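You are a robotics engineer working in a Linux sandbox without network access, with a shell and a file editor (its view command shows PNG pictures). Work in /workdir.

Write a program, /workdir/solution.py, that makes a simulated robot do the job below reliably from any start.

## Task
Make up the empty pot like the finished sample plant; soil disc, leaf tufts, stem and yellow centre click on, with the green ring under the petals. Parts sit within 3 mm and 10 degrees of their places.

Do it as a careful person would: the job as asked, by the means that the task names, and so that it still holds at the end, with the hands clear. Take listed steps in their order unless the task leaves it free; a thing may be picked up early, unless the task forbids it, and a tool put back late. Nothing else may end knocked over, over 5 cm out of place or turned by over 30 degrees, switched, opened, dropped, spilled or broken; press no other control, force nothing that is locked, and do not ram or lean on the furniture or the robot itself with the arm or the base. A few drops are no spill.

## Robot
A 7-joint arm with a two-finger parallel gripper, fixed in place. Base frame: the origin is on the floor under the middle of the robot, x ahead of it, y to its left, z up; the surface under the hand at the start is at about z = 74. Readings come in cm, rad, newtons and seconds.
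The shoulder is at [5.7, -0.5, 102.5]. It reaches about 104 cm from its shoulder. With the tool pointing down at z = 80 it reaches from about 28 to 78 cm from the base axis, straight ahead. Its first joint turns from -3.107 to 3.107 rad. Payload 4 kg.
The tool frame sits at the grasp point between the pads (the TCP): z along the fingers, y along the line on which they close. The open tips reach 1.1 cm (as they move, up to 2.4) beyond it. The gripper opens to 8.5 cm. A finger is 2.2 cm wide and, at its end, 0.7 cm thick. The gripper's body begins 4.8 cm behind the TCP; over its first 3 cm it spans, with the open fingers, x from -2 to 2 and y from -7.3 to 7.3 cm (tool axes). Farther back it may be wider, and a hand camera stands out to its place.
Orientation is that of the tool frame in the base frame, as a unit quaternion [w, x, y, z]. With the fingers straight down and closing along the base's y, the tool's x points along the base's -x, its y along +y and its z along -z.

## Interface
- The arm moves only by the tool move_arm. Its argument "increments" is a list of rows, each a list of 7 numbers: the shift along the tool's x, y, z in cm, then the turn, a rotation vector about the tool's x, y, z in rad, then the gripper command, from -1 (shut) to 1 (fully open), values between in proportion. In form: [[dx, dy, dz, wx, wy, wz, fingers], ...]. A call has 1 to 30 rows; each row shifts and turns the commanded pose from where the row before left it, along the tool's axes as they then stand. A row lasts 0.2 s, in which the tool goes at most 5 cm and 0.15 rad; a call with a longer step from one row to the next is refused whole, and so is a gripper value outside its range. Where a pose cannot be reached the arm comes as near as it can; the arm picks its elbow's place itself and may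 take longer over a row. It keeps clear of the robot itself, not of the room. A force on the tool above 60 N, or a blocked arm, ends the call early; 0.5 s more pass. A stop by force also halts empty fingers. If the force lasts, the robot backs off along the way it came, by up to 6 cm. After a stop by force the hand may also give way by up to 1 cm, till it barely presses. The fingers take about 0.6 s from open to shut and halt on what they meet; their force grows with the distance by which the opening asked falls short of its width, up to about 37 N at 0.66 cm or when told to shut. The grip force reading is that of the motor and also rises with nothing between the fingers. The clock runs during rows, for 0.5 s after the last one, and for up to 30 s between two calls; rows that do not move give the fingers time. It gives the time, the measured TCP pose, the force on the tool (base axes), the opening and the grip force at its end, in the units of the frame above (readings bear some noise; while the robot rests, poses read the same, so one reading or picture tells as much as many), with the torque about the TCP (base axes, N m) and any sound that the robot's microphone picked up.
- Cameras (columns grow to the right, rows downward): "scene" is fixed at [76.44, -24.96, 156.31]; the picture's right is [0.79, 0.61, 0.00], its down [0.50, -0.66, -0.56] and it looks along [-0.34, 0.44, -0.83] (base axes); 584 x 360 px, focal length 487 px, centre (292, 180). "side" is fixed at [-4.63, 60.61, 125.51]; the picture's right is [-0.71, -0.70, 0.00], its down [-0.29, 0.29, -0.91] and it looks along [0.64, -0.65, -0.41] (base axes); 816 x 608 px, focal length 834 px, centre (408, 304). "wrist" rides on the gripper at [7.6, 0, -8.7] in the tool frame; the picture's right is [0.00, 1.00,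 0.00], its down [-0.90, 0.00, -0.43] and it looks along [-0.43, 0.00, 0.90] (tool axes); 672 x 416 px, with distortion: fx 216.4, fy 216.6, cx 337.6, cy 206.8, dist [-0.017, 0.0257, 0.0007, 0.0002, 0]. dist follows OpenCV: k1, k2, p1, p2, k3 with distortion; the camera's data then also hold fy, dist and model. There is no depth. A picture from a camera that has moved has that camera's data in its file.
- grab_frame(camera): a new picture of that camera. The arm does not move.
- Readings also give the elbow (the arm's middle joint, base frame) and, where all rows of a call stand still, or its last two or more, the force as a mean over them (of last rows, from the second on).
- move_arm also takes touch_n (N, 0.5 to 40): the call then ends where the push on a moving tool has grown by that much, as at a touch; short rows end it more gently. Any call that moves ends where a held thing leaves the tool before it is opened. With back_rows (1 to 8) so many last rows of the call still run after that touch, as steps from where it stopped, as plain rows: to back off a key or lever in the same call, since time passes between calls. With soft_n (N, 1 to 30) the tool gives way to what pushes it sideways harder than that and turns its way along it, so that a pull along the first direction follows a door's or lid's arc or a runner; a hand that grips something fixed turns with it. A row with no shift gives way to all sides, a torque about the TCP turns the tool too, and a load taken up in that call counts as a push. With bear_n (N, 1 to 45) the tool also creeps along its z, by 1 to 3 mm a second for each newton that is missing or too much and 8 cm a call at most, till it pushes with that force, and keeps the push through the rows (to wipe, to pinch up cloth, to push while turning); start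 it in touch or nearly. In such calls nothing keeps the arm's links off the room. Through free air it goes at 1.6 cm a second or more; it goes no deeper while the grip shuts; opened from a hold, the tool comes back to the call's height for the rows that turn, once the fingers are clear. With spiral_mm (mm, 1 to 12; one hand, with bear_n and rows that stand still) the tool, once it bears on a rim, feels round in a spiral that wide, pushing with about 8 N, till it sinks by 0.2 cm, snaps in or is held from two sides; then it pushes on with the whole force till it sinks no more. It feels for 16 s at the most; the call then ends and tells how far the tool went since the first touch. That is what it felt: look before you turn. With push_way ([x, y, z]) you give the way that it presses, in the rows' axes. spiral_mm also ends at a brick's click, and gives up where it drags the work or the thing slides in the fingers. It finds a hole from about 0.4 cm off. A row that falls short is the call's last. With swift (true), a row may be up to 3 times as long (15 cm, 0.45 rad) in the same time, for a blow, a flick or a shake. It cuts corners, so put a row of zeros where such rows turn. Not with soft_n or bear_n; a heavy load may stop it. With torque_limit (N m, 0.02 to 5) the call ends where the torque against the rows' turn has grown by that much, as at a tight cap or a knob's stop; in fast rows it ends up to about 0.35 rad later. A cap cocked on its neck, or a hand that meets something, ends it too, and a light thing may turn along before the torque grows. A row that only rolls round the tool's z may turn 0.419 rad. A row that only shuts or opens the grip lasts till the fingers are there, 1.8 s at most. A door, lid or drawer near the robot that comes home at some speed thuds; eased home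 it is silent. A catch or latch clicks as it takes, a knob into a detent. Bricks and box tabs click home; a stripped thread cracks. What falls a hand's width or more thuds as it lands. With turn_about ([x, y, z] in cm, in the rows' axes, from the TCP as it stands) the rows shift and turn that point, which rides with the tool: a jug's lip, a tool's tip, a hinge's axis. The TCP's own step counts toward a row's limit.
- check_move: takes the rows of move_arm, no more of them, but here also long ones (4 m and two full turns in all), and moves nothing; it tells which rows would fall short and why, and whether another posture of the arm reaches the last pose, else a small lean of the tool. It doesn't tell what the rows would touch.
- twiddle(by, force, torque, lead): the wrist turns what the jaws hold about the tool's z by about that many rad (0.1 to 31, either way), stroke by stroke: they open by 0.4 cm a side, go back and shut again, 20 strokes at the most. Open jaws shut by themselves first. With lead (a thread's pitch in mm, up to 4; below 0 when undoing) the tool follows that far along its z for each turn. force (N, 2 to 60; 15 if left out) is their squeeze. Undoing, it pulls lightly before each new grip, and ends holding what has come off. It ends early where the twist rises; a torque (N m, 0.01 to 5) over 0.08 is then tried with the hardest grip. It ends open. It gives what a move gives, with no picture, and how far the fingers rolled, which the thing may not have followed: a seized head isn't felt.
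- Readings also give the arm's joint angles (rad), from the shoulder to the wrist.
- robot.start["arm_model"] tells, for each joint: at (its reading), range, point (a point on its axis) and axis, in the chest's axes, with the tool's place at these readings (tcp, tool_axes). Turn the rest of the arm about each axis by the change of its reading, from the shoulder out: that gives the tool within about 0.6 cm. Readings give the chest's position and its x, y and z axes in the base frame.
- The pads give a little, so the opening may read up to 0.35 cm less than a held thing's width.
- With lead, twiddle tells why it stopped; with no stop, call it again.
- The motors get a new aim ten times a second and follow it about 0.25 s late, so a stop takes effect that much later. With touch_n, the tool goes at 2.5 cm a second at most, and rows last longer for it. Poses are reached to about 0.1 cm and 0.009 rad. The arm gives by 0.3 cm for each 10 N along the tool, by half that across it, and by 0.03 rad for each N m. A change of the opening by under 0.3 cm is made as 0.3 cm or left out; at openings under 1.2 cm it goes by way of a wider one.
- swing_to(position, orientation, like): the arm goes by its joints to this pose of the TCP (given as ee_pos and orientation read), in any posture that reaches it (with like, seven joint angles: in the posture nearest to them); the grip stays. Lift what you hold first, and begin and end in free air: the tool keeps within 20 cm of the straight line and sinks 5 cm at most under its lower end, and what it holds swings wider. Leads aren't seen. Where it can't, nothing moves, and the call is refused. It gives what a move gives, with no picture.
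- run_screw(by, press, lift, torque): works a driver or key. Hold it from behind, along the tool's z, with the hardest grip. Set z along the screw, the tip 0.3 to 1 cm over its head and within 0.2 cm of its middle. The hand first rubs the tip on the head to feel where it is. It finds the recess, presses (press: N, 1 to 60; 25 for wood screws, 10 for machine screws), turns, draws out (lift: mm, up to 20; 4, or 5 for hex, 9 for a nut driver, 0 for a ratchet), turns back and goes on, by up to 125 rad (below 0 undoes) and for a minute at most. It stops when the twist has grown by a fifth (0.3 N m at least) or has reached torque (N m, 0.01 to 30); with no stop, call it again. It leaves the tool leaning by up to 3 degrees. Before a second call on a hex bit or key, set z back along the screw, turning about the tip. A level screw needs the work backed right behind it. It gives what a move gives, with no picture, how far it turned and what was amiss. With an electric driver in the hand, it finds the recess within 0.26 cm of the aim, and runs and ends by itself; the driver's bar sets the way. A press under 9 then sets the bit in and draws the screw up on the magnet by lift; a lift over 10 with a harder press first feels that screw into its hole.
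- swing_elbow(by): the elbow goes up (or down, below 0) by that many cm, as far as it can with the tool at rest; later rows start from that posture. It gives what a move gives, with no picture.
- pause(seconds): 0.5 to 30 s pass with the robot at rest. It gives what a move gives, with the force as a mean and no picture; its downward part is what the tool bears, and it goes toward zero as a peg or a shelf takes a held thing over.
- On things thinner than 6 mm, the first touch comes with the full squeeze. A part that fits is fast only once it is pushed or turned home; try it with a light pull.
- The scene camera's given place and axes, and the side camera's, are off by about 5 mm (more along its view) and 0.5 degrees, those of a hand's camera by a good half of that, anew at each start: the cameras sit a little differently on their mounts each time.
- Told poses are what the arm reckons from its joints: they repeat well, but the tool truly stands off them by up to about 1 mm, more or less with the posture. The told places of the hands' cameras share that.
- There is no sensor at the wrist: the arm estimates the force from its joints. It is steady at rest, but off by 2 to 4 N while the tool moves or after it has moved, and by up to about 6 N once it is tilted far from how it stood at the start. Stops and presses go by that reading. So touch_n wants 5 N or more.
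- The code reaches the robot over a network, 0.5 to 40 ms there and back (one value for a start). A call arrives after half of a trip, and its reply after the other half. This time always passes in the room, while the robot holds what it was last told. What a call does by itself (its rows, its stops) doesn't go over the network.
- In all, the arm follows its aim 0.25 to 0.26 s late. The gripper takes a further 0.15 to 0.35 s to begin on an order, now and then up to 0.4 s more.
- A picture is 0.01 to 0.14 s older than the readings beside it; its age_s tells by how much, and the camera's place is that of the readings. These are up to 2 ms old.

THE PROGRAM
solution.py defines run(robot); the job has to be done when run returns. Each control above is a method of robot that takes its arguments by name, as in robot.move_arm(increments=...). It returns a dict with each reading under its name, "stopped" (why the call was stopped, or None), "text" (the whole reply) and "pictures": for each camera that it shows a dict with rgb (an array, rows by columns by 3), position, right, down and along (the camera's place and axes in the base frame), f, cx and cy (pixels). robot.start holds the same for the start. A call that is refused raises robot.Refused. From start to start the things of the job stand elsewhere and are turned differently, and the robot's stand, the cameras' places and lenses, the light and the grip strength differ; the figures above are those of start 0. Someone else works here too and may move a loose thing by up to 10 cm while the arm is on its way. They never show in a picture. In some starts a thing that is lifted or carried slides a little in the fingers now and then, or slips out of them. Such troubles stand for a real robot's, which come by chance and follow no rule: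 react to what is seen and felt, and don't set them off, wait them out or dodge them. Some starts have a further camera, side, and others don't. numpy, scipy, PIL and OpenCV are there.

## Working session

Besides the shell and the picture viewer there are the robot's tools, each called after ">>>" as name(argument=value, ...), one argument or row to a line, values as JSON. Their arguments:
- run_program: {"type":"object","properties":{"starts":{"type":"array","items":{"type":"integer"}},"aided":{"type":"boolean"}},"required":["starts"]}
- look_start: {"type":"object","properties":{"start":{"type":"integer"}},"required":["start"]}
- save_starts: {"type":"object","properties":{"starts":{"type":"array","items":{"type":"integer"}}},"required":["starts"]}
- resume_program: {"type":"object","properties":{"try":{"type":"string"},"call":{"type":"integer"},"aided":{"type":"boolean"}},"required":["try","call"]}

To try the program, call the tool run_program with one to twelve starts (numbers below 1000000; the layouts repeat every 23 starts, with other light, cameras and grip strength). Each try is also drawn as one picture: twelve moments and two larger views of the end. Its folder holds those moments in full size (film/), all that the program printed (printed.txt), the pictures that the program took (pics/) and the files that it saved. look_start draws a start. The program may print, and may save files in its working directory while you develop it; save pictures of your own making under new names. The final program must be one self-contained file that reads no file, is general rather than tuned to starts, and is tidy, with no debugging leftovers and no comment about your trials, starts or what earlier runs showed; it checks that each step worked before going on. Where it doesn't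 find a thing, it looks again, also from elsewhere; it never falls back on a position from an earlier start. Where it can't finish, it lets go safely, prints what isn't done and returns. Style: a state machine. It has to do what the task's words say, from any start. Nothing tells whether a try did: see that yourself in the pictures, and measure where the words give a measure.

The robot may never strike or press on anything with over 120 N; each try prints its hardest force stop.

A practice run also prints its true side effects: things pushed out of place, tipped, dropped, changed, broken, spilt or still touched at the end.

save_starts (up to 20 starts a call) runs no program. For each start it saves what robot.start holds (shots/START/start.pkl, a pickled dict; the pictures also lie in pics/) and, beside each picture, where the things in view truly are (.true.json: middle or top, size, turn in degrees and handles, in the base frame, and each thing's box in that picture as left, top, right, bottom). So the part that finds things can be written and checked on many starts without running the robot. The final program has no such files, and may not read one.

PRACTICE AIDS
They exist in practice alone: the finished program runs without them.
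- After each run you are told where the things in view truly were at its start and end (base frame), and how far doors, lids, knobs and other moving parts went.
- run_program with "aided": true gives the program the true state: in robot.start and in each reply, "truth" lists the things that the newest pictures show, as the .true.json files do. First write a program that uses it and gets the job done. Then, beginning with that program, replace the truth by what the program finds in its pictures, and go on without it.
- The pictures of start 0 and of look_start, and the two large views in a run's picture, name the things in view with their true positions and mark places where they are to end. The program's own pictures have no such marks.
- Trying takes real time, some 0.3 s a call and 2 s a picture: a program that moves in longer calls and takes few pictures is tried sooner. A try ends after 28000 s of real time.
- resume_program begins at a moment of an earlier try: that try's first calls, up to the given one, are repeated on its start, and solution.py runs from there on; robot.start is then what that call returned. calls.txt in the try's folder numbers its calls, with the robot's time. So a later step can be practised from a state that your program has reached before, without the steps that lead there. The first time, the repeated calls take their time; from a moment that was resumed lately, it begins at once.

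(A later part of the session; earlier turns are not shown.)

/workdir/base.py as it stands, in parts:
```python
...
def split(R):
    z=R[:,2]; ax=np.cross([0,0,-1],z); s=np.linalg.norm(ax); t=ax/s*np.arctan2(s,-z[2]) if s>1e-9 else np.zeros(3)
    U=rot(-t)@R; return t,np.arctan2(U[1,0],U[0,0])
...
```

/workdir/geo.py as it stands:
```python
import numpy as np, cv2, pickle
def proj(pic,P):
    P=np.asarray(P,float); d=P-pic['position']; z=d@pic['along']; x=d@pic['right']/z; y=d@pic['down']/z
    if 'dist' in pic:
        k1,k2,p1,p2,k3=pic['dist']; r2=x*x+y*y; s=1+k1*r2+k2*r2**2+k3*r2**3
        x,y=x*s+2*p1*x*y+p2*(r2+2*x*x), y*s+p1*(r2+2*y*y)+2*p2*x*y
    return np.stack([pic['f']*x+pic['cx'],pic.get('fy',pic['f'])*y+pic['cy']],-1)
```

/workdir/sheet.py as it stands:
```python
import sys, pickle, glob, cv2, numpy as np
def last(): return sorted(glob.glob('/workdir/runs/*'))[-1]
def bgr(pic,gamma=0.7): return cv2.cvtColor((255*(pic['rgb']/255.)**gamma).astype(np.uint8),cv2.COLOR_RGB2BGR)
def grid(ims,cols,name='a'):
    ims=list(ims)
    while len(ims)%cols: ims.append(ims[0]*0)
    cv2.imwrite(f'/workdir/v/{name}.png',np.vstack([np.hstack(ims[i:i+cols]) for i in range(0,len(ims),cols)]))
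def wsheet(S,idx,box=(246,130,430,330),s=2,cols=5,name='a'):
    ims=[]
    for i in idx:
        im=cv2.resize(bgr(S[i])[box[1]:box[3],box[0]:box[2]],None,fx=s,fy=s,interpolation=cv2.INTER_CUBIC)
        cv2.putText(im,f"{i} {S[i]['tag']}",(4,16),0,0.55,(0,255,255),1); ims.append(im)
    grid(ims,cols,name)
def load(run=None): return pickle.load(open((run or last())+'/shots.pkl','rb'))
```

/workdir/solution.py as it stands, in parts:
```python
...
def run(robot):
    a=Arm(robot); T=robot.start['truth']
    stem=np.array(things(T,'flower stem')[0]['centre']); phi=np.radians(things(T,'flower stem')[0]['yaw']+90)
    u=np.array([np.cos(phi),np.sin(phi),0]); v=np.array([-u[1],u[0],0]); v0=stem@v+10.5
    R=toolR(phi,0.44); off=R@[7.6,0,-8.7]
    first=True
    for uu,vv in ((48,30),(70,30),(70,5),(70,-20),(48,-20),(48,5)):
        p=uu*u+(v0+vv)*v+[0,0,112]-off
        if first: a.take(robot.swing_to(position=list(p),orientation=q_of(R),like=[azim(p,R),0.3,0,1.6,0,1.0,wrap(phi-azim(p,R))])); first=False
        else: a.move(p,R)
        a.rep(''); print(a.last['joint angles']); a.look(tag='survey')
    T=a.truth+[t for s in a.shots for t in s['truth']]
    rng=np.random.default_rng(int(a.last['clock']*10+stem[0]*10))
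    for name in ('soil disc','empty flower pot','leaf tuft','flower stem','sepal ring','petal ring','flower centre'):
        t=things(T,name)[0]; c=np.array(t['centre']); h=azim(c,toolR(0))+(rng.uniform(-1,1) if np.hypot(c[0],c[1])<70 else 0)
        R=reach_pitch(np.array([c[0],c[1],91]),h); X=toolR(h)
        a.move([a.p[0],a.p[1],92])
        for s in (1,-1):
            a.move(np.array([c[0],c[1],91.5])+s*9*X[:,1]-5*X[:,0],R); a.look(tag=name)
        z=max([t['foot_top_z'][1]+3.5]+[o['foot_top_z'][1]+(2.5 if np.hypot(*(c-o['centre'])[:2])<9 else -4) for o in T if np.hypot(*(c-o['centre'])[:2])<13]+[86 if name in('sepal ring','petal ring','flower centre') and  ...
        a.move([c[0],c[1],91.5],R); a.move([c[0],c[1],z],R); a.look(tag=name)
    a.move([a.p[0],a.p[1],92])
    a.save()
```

View /workdir/v/a.png

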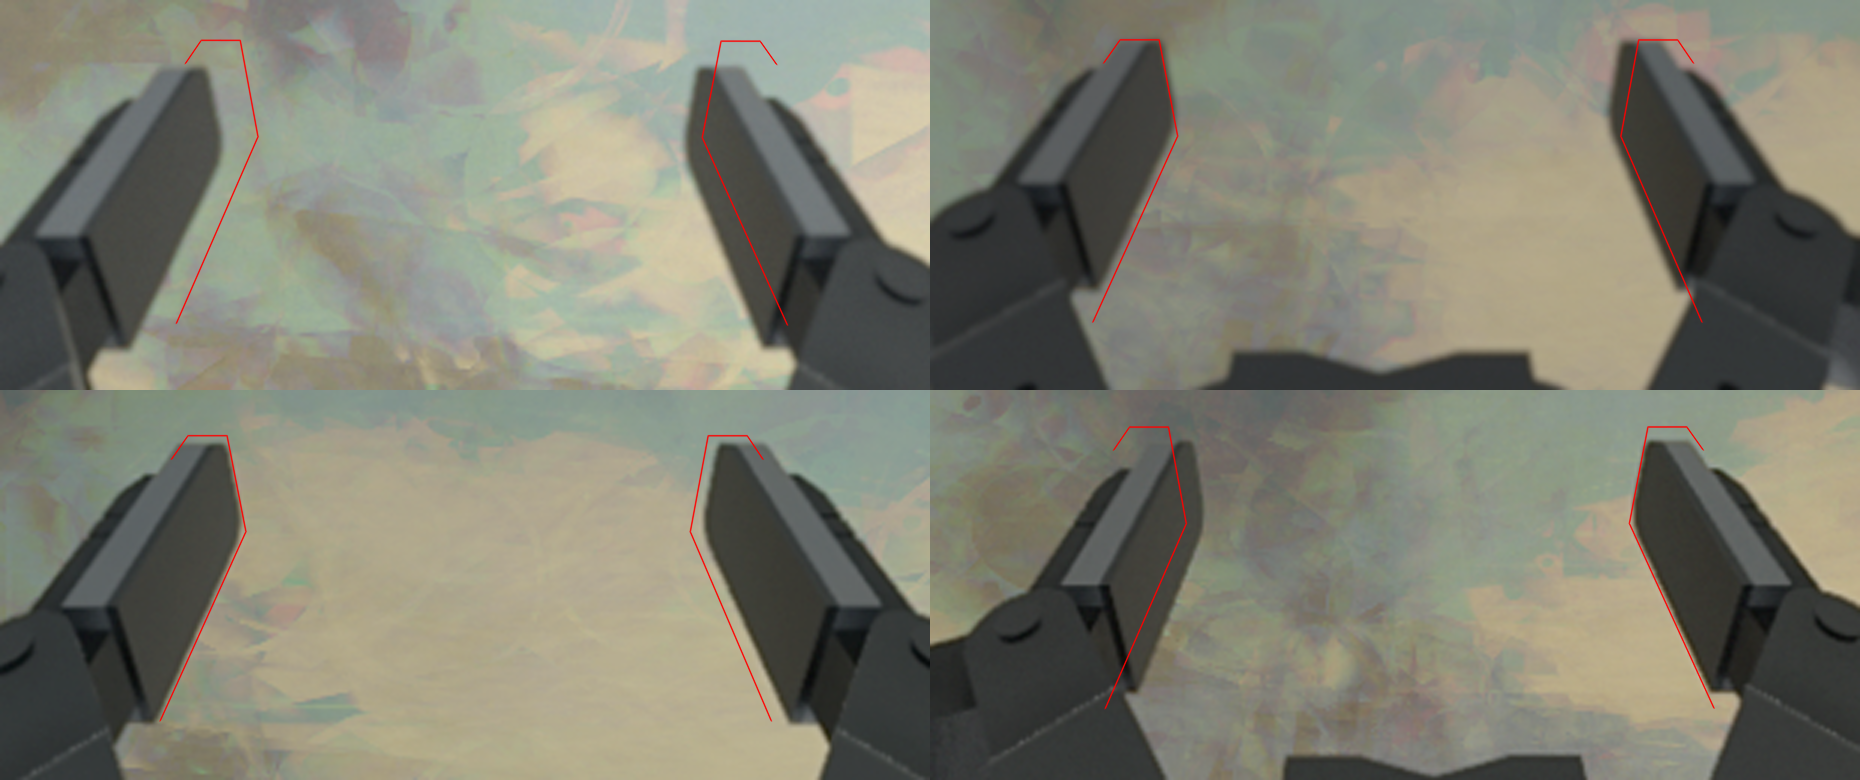

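```bash
cd /workdir; cat > calib0.py <<'E'
from sheet import *
from geo import *
from scipy.optimize import least_squares
from scipy.spatial.transform import Rotation as Rot
from scipy.ndimage import map_coordinates
STARTS=(0,2,5,6,7,8,17,19,20,21)
def rot(v): return Rot.from_rotvec(v).as_matrix()
def fix(p,x):
    q=dict(p); A=np.array([p['right'],p['down'],p['along']]).T; q['position']=p['position']+A@x[:3]; A=A@rot(x[3:]); q['right'],q['down'],q['along']=A.T; return q
def pad_edges():
    segs=[((1.1,4.4,1.1),(1.1,4.85,1.1)),((0.8,4.265,1.1),(-0.8,4.265,1.1)),((-1.1,4.265,0.7),(-1.1,4.265,-2.2))]
    P=[];Q=[]
    for sg in (1,-1):
        for (a,b),n in zip(segs,(6,12,20)):
            a=np.array(a)*[1,sg,1]; b=np.array(b)*[1,sg,1]
            for t in np.linspace(0,1,n): P.append(a+(b-a)*t); Q.append([0,sg*4.6,-0.5]); 
    return segs,np.array(P)
def calibrate(S):
    p=S[0]; g=cv2.GaussianBlur(np.mean([q['rgb'][...,0] for q in S],0),(0,0),0.7)
    segs,P=pad_edges(); W=p['p']+P@p['R'].T
    uv=proj(p,W); N=[]
    i=0
    for sg in (1,-1):
        c=proj(p,p['p']+p['R']@[0,sg*4.5,-0.5])
        for n in (6,12,20):
            t=uv[i+n-1]-uv[i]; nn=np.array([t[1],-t[0]])/np.linalg.norm(t); nn*=np.sign(nn@(uv[i]-c)); N+= [nn]*n; i+=n
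    N=np.array(N)
    def at(u): return map_coordinates(g,[u[...,1],u[...,0]],order=1,mode='nearest')
    def step(u): 
        a,b=at(u+N),at(u-N); return (a-b)/(a+b+10)
    best=max(((step(proj(fix(p,np.array([dx,dy,dz,0,0,0])),W)).sum(),dx,dy,dz) for dx in np.arange(-1,1.01,.08) for dy in np.arange(-1,1.01,.08) for dz in np.arange(-.9,.91,.3)))
    x=np.array([*best[1:],0,0,0]); ts=np.arange(-3,3.01,0.1)
    for it in range(3):
        u=proj(fix(p,x),W); prof=np.array([at(u+N*(t+1))-at(u+N*(t-1)) for t in ts]); off=ts[prof.argmax(0)]; tgt=u+N*off[:,None]
        f=lambda x: np.r_[((proj(fix(p,x),W)-tgt)*N).sum(1)/0.5, x[:3]/0.3, x[3:]/0.002]
        r=least_squares(f,x,loss='soft_l1'); x=r.x
    return x,r.fun[:-6]*0.5
if __name__=='__main__':
    np.set_printoptions(precision=3,suppress=True,linewidth=170)
    C={}
    for s in STARTS:
        S=load(f'runs/009_start{s}'); x,res=calibrate(S[:6]); C[s]=x
        offs=np.array([p['R'].T@(p['position']-p['p']) for p in S])
        print(s,x[:3],np.degrees(x[3:]),'rms %.2f'%res.std(),np.array([m.mean() for m in np.split(res,[6,18,38,44,56])]),offs.std(0))
    pickle.dump(C,open('calib.pkl','wb'))
E
python3 calib0.py
cat > col.py <<'E'
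from calib0 import *
C=pickle.load(open('calib.pkl','rb'))
np.set_printoptions(precision=2,suppress=True,linewidth=170)
out={}
for s in STARTS:
    S=[fix(p,C[s]) for p in load(f'runs/009_start{s}')]
    acc={}
    for p in S:
        im=cv2.GaussianBlur(p['rgb'].astype(np.float32),(0,0),0.8)
        def add(k,P):
            for u in proj(p,np.atleast_2d(P)):
                if 0<u[0]<671 and 0<u[1]<240: acc.setdefault(k,[]).append(im[int(u[1]+.5),int(u[0]+.5)])
        for t in p['truth']:
            c=np.array(t['centre']); n=t['name']; ring=np.array([[np.cos(a),np.sin(a),0] for a in np.arange(0,6.28,0.5)])
            if n=='plant kit board':
                y=np.radians(t['yaw']); v=np.array([np.cos(y),np.sin(y),0]); u=np.array([-v[1],v[0],0])
                add('board',[c+u*14+v*k for k in range(-38,38,5)]); add('wood',[c+u*20+v*k for k in range(-38,15,5)]); add('wood',[c-u*24+v*k for k in range(-38,38,5)])
            if n=='tennis ball': add(n,c)
            if n=='blue odds dish': add(n,c+ring*4.5)
            if n!=p['tag']: continue
            if n=='soil disc': add(n,c+ring*3.7-[0,0,1]); add('peg',c+[0,0,1.4])
            elif n=='empty flower pot': add(n,c+ring*3+[0,0,2])
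            elif n=='petal ring': add(n,c+ring*1.5)
            elif n=='sepal ring': add(n,c+ring*0.6+[0,0,.3])
            elif n=='flower stem': add(n,[c+[0,0,z] for z in range(-5,5)])
            elif n=='leaf tuft': add(n,[c+[0,0,z] for z in range(-3,3)])
            else: add(n,c)
    out[s]={k:np.array(v) for k,v in acc.items()}
pickle.dump(out,open('col.pkl','wb'))
im=np.full((900,1300,3),255,np.uint8)
cols={'wood':(80,160,200),'board':(160,160,0),'soil disc':(20,40,90),'empty flower pot':(130,130,130),'petal ring':(0,0,255),'sepal ring':(0,255,0),'flower stem':(0,160,0),'leaf tuft':(0,80,0),'flower centre':(0,200,255),'tennis ball':(0,255,190),'blue odds dish':(255,0,0),'peg':(255,0,255)}
def ch(v): v=v+4; return np.stack([np.log(v[...,0]/v[...,1]),np.log(v[...,2]/v[...,1])],-1)
for s in STARTS:
    w=np.median(ch(out[s]['wood']),0); print(s,'wood',w,np.percentile(out[s]['wood'][:,1],[5,50,95]),'board',np.median(ch(out[s]['board']),0)-w,np.percentile(out[s]['board'][:,1],[5,50,95]),'disc',np.percentile(out[s]['soil disc'][:,1],[5,50,95]),'pot',np.percentile(out[s]['empty flower pot'][:,1],[5,50,95]))
    for k,v in out[s].items():
        for c in ch(v)-w+[0.15,-0.5]: cv2.circle(im,(int(500+c[0]*400),int(250-c[1]*330)),1,cols[k],-1)
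for a in np.arange(-1,2.1,.25): cv2.putText(im,'%.2f'%a,(int(500+a*400)-15,890),0,.4,(0,0,0)); cv2.line(im,(int(500+a*400),0),(int(500+a*400),870),(225,225,225))
for a in np.arange(-1.75,.8,.25): cv2.putText(im,'%.2f'%a,(0,int(250-a*330)),0,.4,(0,0,0)); cv2.line(im,(40,int(250-a*330)),(1300,int(250-a*330)),(225,225,225))
cv2.imwrite('v/a.png',im)
E
python3 col.py
```

```text
0 [ 0.479 -0.209  0.366] [0.183 0.072 0.059] rms 1.15 [ 2.773 -0.628  0.344  3.014 -0.482  0.361] [0.04  0.028 0.024]
2 [ 0.288 -0.056  0.383] [0.168 0.051 0.052] rms 1.17 [ 3.007 -0.597  0.36   2.967 -0.475  0.32 ] [0.033 0.056 0.027]
5 [ 0.158 -0.037 -0.586] [0.222 0.068 0.082] rms 0.97 [ 2.103 -0.743  0.355  2.368 -0.505  0.295] [0.029 0.044 0.021]
6 [ 0.043 -0.099 -0.478] [ 0.12  -0.042 -0.114] rms 0.97 [ 2.631 -0.41   0.294  2.003 -0.687  0.364] [0.036 0.04  0.024]
7 [ 0.143  0.104 -0.395] [ 0.192  0.015 -0.002] rms 0.99 [ 2.352 -0.582  0.33   2.452 -0.572  0.361] [0.024 0.039 0.029]
8 [-0.018  0.261  0.255] [0.18  0.001 0.061] rms 1.03 [ 2.323 -0.727  0.412  2.58  -0.504  0.333] [0.043 0.023 0.028]
17 [-0.087  0.132  0.381] [0.284 0.02  0.039] rms 1.07 [ 2.715 -0.658  0.346  2.6   -0.481  0.298] [0.047 0.026 0.013]
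19 [-0.038 -0.09  -0.212] [0.152 0.055 0.067] rms 1.08 [ 2.645 -0.663  0.342  2.691 -0.509  0.326] [0.033 0.026 0.026]
20 [-0.218 -0.16  -0.522] [0.167 0.008 0.043] rms 0.97 [ 2.183 -0.556  0.333  2.508 -0.495  0.313] [0.045 0.039 0.029]
21 [-0.436 -0.112  0.017] [ 0.202 -0.027 -0.054] rms 1.04 [ 2.894 -0.494  0.309  2.219 -0.607  0.35 ] [0.044 0.027 0.018]
0 wood [ 0.09 -0.33] [ 76.81 148.88 196.31] board [-0.28  0.34] [ 69.42 127.82 143.4 ] disc [26.84 68.47 78.73] pot [ 76.7  113.48 179.45]
2 wood [ 0.08 -0.32] [ 71.96 122.28 162.76] board [-0.29  0.36] [ 61.11 104.06 120.49] disc [23.25 49.36 71.05] pot [ 77.99 118.9  147.68]
5 wood [ 0.05 -0.33] [ 32.46 133.56 170.68] board [-0.28  0.34] [ 59.72 113.09 124.89] disc [23.75 41.05 76.96] pot [ 62.75 126.98 155.93]
6 wood [ 0.06 -0.3 ] [ 45.19 110.99 159.36] board [-0.29  0.34] [ 51.71  95.64 109.86] disc [17.56 38.05 59.96] pot [ 55.03 122.23 155.61]
7 wood [ 0.11 -0.35] [ 52.04 109.82 132.79] board [-0.29  0.36] [47.13 88.16 97.7 ] disc [19.81 22.22 49.68] pot [ 58.68 116.78 127.12]
8 wood [ 0.09 -0.33] [ 44.33 109.73 135.22] board [-0.28  0.35] [ 39.63  86.48 101.56] disc [14.29 33.45 90.42] pot [ 38.59  93.72 126.46]
17 wood [ 0.08 -0.36] [ 59.65 113.16 153.48] board [-0.28  0.35] [ 50.84  93.97 104.28] disc [42.31 53.78 60.1 ] pot [ 70.55 134.02 139.93]
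19 wood [ 0.07 -0.32] [ 46.86 127.75 172.27] board [-0.28  0.33] [ 58.5  112.51 125.65] disc [21.03 31.69 70.73] pot [ 42.03  55.33 152.11]
20 wood [ 0.13 -0.39] [ 31.37 107.35 139.47] board [-0.29  0.35] [ 49.18  94.04 106.73] disc [16.36 21.05 63.97] pot [ 49.81  85.13 139.06]
21 wood [ 0.09 -0.38] [ 43.99 119.37 149.35] board [-0.29  0.35] [ 53.73  98.27 109.23] disc [13.97 25.83 53.9 ] pot [ 51.46 135.64 152.22]
```

View /workdir/v/a.png

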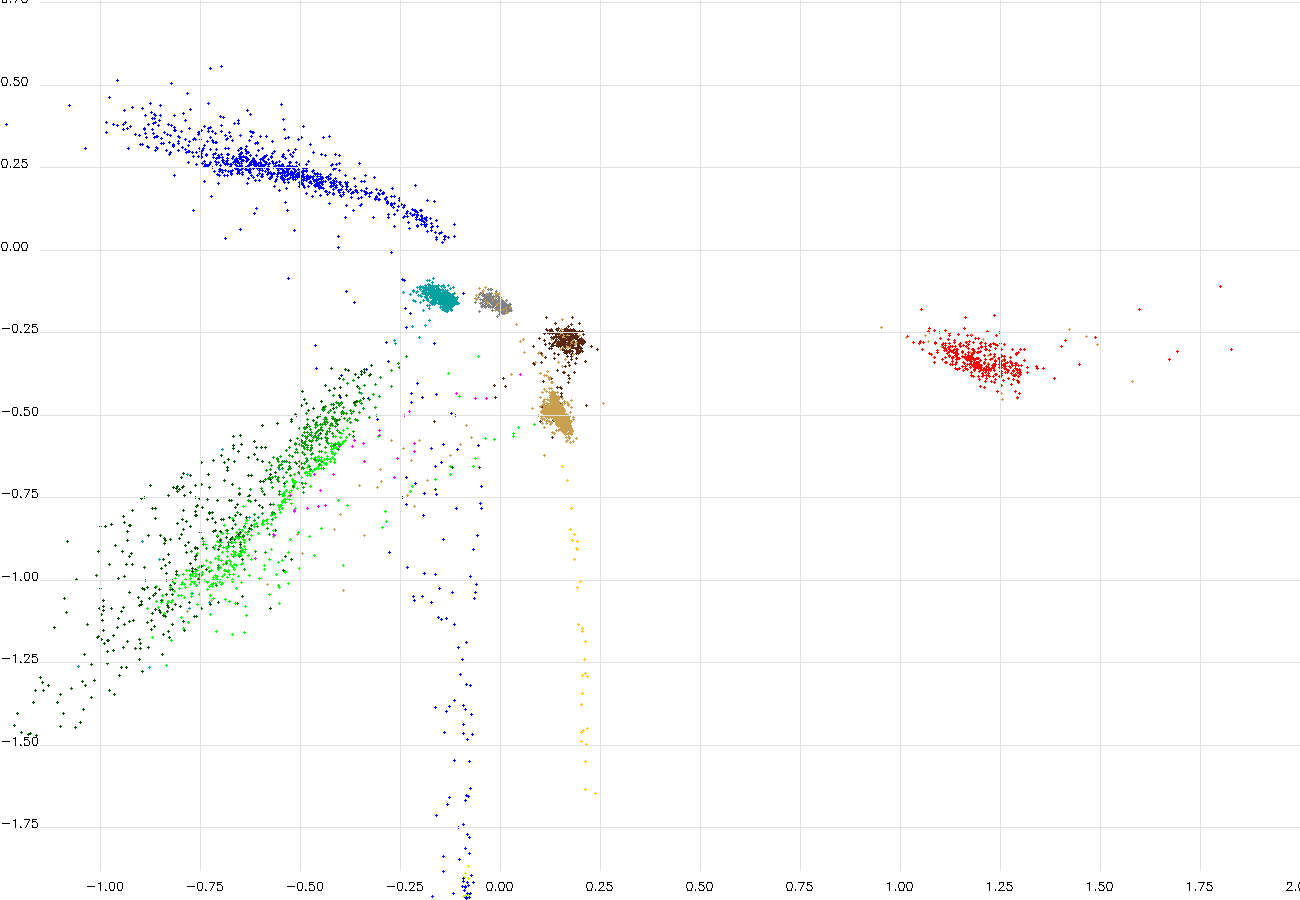

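```bash
cd /workdir && ls && cat base.py && cat geo.py && cat sheet.py && cat calib0.py && nproc && free -g
```

```text
__pycache__
base.py
calib.pkl
calib0.py
col.pkl
col.py
crop.py
geo.py
pics
runs
sheet.py
shots
solution.py
start0
summ.py
v
import numpy as np, cv2, pickle, time
from scipy.spatial.transform import Rotation as Rot
np.set_printoptions(precision=3,suppress=True,linewidth=170)
def quat_R(q): return Rot.from_quat([q[1],q[2],q[3],q[0]]).as_matrix()
def q_of(R):
    x,y,z,w=Rot.from_matrix(R).as_quat(); return [w,x,y,z]
def rot(v): return Rot.from_rotvec(np.asarray(v,float)).as_matrix()
def rvec(R): return Rot.from_matrix(R).as_rotvec()
def wrap(a): return (a+np.pi)%(2*np.pi)-np.pi
FLIP=np.diag([1.,-1,-1])
def toolR(h,pitch=0.):
    "h: heading of the tool's x (camera side); pitch>0 swings the tips to the camera side"
    return rot([0,0,h])@FLIP@rot([0,pitch,0])
def split(R):
    z=R[:,2]; ax=np.cross([0,0,-1],z); s=np.linalg.norm(ax); t=ax/s*np.arctan2(s,-z[2]) if s>1e-9 else np.zeros(3)
    U=rot(-t)@R; return t,np.arctan2(U[1,0],U[0,0])
def azim(p,R):
    w=p-31*R[:,2]; return np.arctan2(w[1],w[0]-6)
def gcmd(gap): return float(np.clip(gap/4.26-1,-1,1))
def tip(gap): return 2.4-1.3*(gap/8.5)**2.4
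class Arm:
    def __init__(s,robot):
        s.r=robot; s.g=1.0 if robot.start['finger_gap']>8 else -1; s.take(robot.start); s.shots=[]; s.truth=robot.start.get('truth')
    def take(s,d):
        s.last=d; s.p=np.array(d['ee_pos'],float); s.R=quat_R(d['orientation']); return d
    def call(s,rows,**kw):
        for i in range(0,len(rows),30):
            d=s.take(s.r.move_arm(increments=[[float(x) for x in r] for r in rows[i:i+30]],**kw))
            if d['stopped']: break
        return d
    def move(s,p,R=None,g=None,step=4.0,still=0,**kw):
        R=s.R if R is None else R; p=np.asarray(p,float)
        if g is not None: s.g=g
        t0,h0=split(s.R); t1,h1=split(R); a0,a1=azim(s.p,s.R),azim(p,R)
        dh=wrap(h1-a1)-wrap(h0-a0)+wrap(a1-a0)
        n=int(max(1,np.ceil(np.linalg.norm(p-s.p)/step),np.ceil((abs(dh)+np.linalg.norm(t1-t0))/0.14)))
        Rs=[rot(t0+(t1-t0)*i/n)@toolR(h0+dh*i/n) for i in range(n+1)]
        rows=[list(Rs[i].T@(p-s.p)/n)+list(rvec(Rs[i].T@Rs[i+1]))+[s.g] for i in range(n)]
        return s.call(rows+[[0]*6+[s.g]]*still,**kw)
    def shift(s,v,step=4.0,**kw):
        v=np.asarray(v,float); n=int(max(1,np.ceil(np.linalg.norm(v)/step)))
        return s.call([list(s.R.T@v/n)+[0,0,0,s.g]]*n,**kw)
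    def grip(s,g,n=1):
        s.g=g; return s.call([[0]*6+[g]]*n)
    def look(s,cam='wrist',tag=''):
        d=s.r.grab_frame(camera=cam); pic=dict(d['pictures'][cam]); pic.update(p=s.p.copy(),R=s.R.copy(),tag=tag,cam=cam,truth=d.get('truth'),gap=s.last['finger_gap'],q=s.last['joint angles'])
        s.truth=d.get('truth'); s.shots.append(pic); return pic
    def save(s): pickle.dump(s.shots,open('shots.pkl','wb'))
    def rep(s,t):
        d=s.last; std=('clock','ee_pos','orientation','force','torque','finger_gap','gripper_force','joint angles','elbow','joints allow','chest')
        print(t,s.p,'F',d['force'],'gap',d['finger_gap'],d['gripper_force'],'t',d['clock'],'|',' ; '.join(l for l in d['text'].split('\n') if not l.startswith(std)))
def things(T,name): return [t for t in T if t['name']==name]
def show(T,*names):
    for t in T:
        if t['name'] in names: print('   true',t['name'],t['centre'],'yaw',t['yaw'],'tilt',t['tilt'],t['foot_top_z'])
import numpy as np, cv2, pickle
def proj(pic,P):
    P=np.asarray(P,float); d=P-pic['position']; z=d@pic['along']; x=d@pic['right']/z; y=d@pic['down']/z
    if 'dist' in pic:
        k1,k2,p1,p2,k3=pic['dist']; r2=x*x+y*y; s=1+k1*r2+k2*r2**2+k3*r2**3
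        x,y=x*s+2*p1*x*y+p2*(r2+2*x*x), y*s+p1*(r2+2*y*y)+2*p2*x*y
    return np.stack([pic['f']*x+pic['cx'],pic.get('fy',pic['f'])*y+pic['cy']],-1)
import sys, pickle, glob, cv2, numpy as np
def last(): return sorted(glob.glob('/workdir/runs/*'))[-1]
def bgr(pic,gamma=0.7): return cv2.cvtColor((255*(pic['rgb']/255.)**gamma).astype(np.uint8),cv2.COLOR_RGB2BGR)
def grid(ims,cols,name='a'):
    ims=list(ims)
    while len(ims)%cols: ims.append(ims[0]*0)
    cv2.imwrite(f'/workdir/v/{name}.png',np.vstack([np.hstack(ims[i:i+cols]) for i in range(0,len(ims),cols)]))
def wsheet(S,idx,box=(246,130,430,330),s=2,cols=5,name='a'):
    ims=[]
    for i in idx:
        im=cv2.resize(bgr(S[i])[box[1]:box[3],box[0]:box[2]],None,fx=s,fy=s,interpolation=cv2.INTER_CUBIC)
        cv2.putText(im,f"{i} {S[i]['tag']}",(4,16),0,0.55,(0,255,255),1); ims.append(im)
    grid(ims,cols,name)
def load(run=None): return pickle.load(open((run or last())+'/shots.pkl','rb'))
from sheet import *
from geo import *
from scipy.optimize import least_squares
from scipy.spatial.transform import Rotation as Rot
from scipy.ndimage import map_coordinates
STARTS=(0,2,5,6,7,8,17,19,20,21)
def rot(v): return Rot.from_rotvec(v).as_matrix()
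def fix(p,x):
    q=dict(p); A=np.array([p['right'],p['down'],p['along']]).T; q['position']=p['position']+A@x[:3]; A=A@rot(x[3:]); q['right'],q['down'],q['along']=A.T; return q
def pad_edges():
    segs=[((1.1,4.4,1.1),(1.1,4.85,1.1)),((0.8,4.265,1.1),(-0.8,4.265,1.1)),((-1.1,4.265,0.7),(-1.1,4.265,-2.2))]
    P=[];Q=[]
    for sg in (1,-1):
        for (a,b),n in zip(segs,(6,12,20)):
            a=np.array(a)*[1,sg,1]; b=np.array(b)*[1,sg,1]
            for t in np.linspace(0,1,n): P.append(a+(b-a)*t); Q.append([0,sg*4.6,-0.5]); 
    return segs,np.array(P)
def calibrate(S):
    p=S[0]; g=cv2.GaussianBlur(np.mean([q['rgb'][...,0] for q in S],0),(0,0),0.7)
    segs,P=pad_edges(); W=p['p']+P@p['R'].T
    uv=proj(p,W); N=[]
    i=0
    for sg in (1,-1):
        c=proj(p,p['p']+p['R']@[0,sg*4.5,-0.5])
        for n in (6,12,20):
            t=uv[i+n-1]-uv[i]; nn=np.array([t[1],-t[0]])/np.linalg.norm(t); nn*=np.sign(nn@(uv[i]-c)); N+= [nn]*n; i+=n
    N=np.array(N)
    def at(u): return map_coordinates(g,[u[...,1],u[...,0]],order=1,mode='nearest')
    def step(u): 
        a,b=at(u+N),at(u-N); return (a-b)/(a+b+10)
    best=max(((step(proj(fix(p,np.array([dx,dy,dz,0,0,0])),W)).sum(),dx,dy,dz) for dx in np.arange(-1,1.01,.08) for dy in np.arange(-1,1.01,.08) for dz in np.arange(-.9,.91,.3)))
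    x=np.array([*best[1:],0,0,0]); ts=np.arange(-3,3.01,0.1)
    for it in range(3):
        u=proj(fix(p,x),W); prof=np.array([at(u+N*(t+1))-at(u+N*(t-1)) for t in ts]); off=ts[prof.argmax(0)]; tgt=u+N*off[:,None]
        f=lambda x: np.r_[((proj(fix(p,x),W)-tgt)*N).sum(1)/0.5, x[:3]/0.3, x[3:]/0.002]
        r=least_squares(f,x,loss='soft_l1'); x=r.x
    return x,r.fun[:-6]*0.5
if __name__=='__main__':
    np.set_printoptions(precision=3,suppress=True,linewidth=170)
    C={}
    for s in STARTS:
        S=load(f'runs/009_start{s}'); x,res=calibrate(S[:6]); C[s]=x
        offs=np.array([p['R'].T@(p['position']-p['p']) for p in S])
        print(s,x[:3],np.degrees(x[3:]),'rms %.2f'%res.std(),np.array([m.mean() for m in np.split(res,[6,18,38,44,56])]),offs.std(0))
    pickle.dump(C,open('calib.pkl','wb'))
2
               total        used        free      shared  buff/cache   available
Mem:               3           0           3           0           0           3
Swap:              0           0           0
```

```bash
cd /workdir && cat solution.py && cat summ.py && ls runs && python3 -c "
import json
d=json.load(open('shots/0/pics/000_scene.true.json')) if __import__('os').path.exists('shots/0/pics/000_scene.true.json') else None
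print(json.dumps(d)[:5000])"; ls shots/0 shots/0/pics
```

```text
import sys, os
sys.path.insert(0,'/workdir')
from base import *
def reach_pitch(p,h):
    for pitch in np.arange(0,0.6,0.04):
        R=toolR(h,pitch)
        if np.linalg.norm(p-31*R[:,2]-[6,0,102.5])<71.5: break
    return R
def run(robot):
    a=Arm(robot); T=robot.start['truth']
    stem=np.array(things(T,'flower stem')[0]['centre']); phi=np.radians(things(T,'flower stem')[0]['yaw']+90)
    u=np.array([np.cos(phi),np.sin(phi),0]); v=np.array([-u[1],u[0],0]); v0=stem@v+10.5
    R=toolR(phi,0.44); off=R@[7.6,0,-8.7]
    first=True
    for uu,vv in ((48,30),(70,30),(70,5),(70,-20),(48,-20),(48,5)):
        p=uu*u+(v0+vv)*v+[0,0,112]-off
        if first: a.take(robot.swing_to(position=list(p),orientation=q_of(R),like=[azim(p,R),0.3,0,1.6,0,1.0,wrap(phi-azim(p,R))])); first=False
        else: a.move(p,R)
        a.rep(''); print(a.last['joint angles']); a.look(tag='survey')
    T=a.truth+[t for s in a.shots for t in s['truth']]
    rng=np.random.default_rng(int(a.last['clock']*10+stem[0]*10))
    for name in ('soil disc','empty flower pot','leaf tuft','flower stem','sepal ring','petal ring','flower centre'):
        t=things(T,name)[0]; c=np.array(t['centre']); h=azim(c,toolR(0))+(rng.uniform(-1,1) if np.hypot(c[0],c[1])<70 else 0)
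        R=reach_pitch(np.array([c[0],c[1],91]),h); X=toolR(h)
        a.move([a.p[0],a.p[1],92])
        for s in (1,-1):
            a.move(np.array([c[0],c[1],91.5])+s*9*X[:,1]-5*X[:,0],R); a.look(tag=name)
        z=max([t['foot_top_z'][1]+3.5]+[o['foot_top_z'][1]+(2.5 if np.hypot(*(c-o['centre'])[:2])<9 else -4) for o in T if np.hypot(*(c-o['centre'])[:2])<13]+[86 if name in('sepal ring','petal ring','flower centre') and c@v-v0<-17 else 0])
        a.move([c[0],c[1],91.5],R); a.move([c[0],c[1],z],R); a.look(tag=name)
    a.move([a.p[0],a.p[1],92])
    a.save()
import pickle, json, glob, sys, os
for s in range(23):
    if not os.path.exists(f'shots/{s}'): continue
    d=pickle.load(open(f'shots/{s}/start.pkl','rb'))
    print('==',s,d['ee_pos'],d['orientation'],d['chest position'],{c:(p['rgb'].shape,round(p['f']),p['position'].tolist()) for c,p in d['pictures'].items()})
    seen={}
    for f in glob.glob(f'shots/{s}/pics/*.true.json'):
        for t in json.load(open(f))['things']:
            seen[(t['name'],tuple(t['centre']))]=t
    for k in sorted(seen):
        t=seen[k]; print('   ',t['name'],t['centre'],t['size'],t['yaw'],t['tilt'],t['foot_top_z'], {a:b for a,b in t.items() if a not in('name','centre','size','yaw','tilt','foot_top_z','box')} or '')
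003_start9
004_start3
005_start3
006_start16
007_start16
008_start3
009_start0
009_start17
009_start19
009_start2
009_start20
009_start21
009_start5
009_start6
009_start7
009_start8
{"time_s": 0.0, "things": [{"name": "empty flower pot", "centre": [59.4, 4.0, 78.6], "size": [10.1, 10.1, 7.5], "yaw": -90.0, "tilt": 0, "foot_top_z": [74.9, 82.4], "box": [285, 235, 346, 302]}, {"name": "sepal ring", "centre": [46.4, 7.3, 74.9], "size": [2.0, 2.0, 1.0], "yaw": 94.0, "tilt": 90, "foot_top_z": [73.6, 76.2], "box": [262, 219, 273, 235]}, {"name": "petal ring", "centre": [46.0, -2.3, 74.8], "size": [5.8, 5.1, 1.5], "yaw": 163.0, "tilt": 3, "foot_top_z": [73.8, 75.8], "box": [216, 248, 248, 275]}, {"name": "soil disc", "centre": [43.2, 16.5, 75.7], "size": [8.9, 8.9, 3.5], "yaw": -165.0, "tilt": 0, "foot_top_z": [74.0, 77.5], "box": [262, 169, 307, 207]}, {"name": "leaf tuft", "centre": [73.0, 24.6, 78.7], "size": [3.4, 3.3, 7.7], "yaw": 49.0, "tilt": 0, "foot_top_z": [74.9, 82.6], "box": [435, 215, 455, 242]}, {"name": "leaf tuft", "centre": [69.6, 14.1, 78.7], "size": [3.4, 3.3, 7.7], "yaw": -178.0, "tilt": 0, "foot_top_z": [74.9, 82.6], "box": [390, 247, 409, 273]}, {"name": "leaf tuft", "centre": [62.6, 31.1, 78.7], "size": [3.4, 3.3, 7.7], "yaw": -103.0, "tilt": 0, "foot_top_z": [74.9, 82.6], "box": [404, 162, 421, 190]}, {"name": "leaf tuft", "centre": [58.0, 23.2, 78.7], "size": [3.4, 3.3, 7.7], "yaw": -137.0, "tilt": 0, "foot_top_z": [74.9, 82.6], "box": [361, 178, 379, 205]}, {"name": "flower stem", "centre": [62.9, -6.5, 81.2], "size": [1.2, 1.2, 12.6], "yaw": -90.0, "tilt": 0, "foot_top_z": [74.9, 87.5], "box": [290, 313, 298, 344]}, {"name": "flower centre", "centre": [59.6, -3.9, 75.8], "size": [1.5, 1.5, 1.8], "yaw": 41.0, "tilt": 0, "foot_top_z": [74.9, 76.6], "box":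 [283, 309, 292, 320]}, {"name": "plant kit board", "centre": [63.9, 4.0, 74.8], "size": [84.0, 32.0, 1.7], "yaw": -90.0, "tilt": 0, "foot_top_z": [74.0, 75.7], "box": [161, 110, 519, 360]}]}
shots/0:
pics
start.pkl

shots/0/pics:
000_scene.json
000_scene.png
000_scene.true.json
000_side.json
000_side.png
000_side.true.json
000_wrist.json
000_wrist.png
000_wrist.true.json
```

```bash
cd /workdir && python3 -c "
from sheet import *
S=load('runs/009_start0')
grid([bgr(s) for s in S[:6]],3,'a')
print(S[0].keys())
grid([bgr(s) for s in S[6:15]],3,'b')
grid([bgr(s) for s in S[18:27]],3,'c')
"
```

```text
dict_keys(['position', 'right', 'down', 'along', 'f', 'cx', 'cy', 'fy', 'dist', 'model', 'age_s', 'rgb', 'p', 'R', 'tag', 'cam', 'truth', 'gap', 'q'])
```

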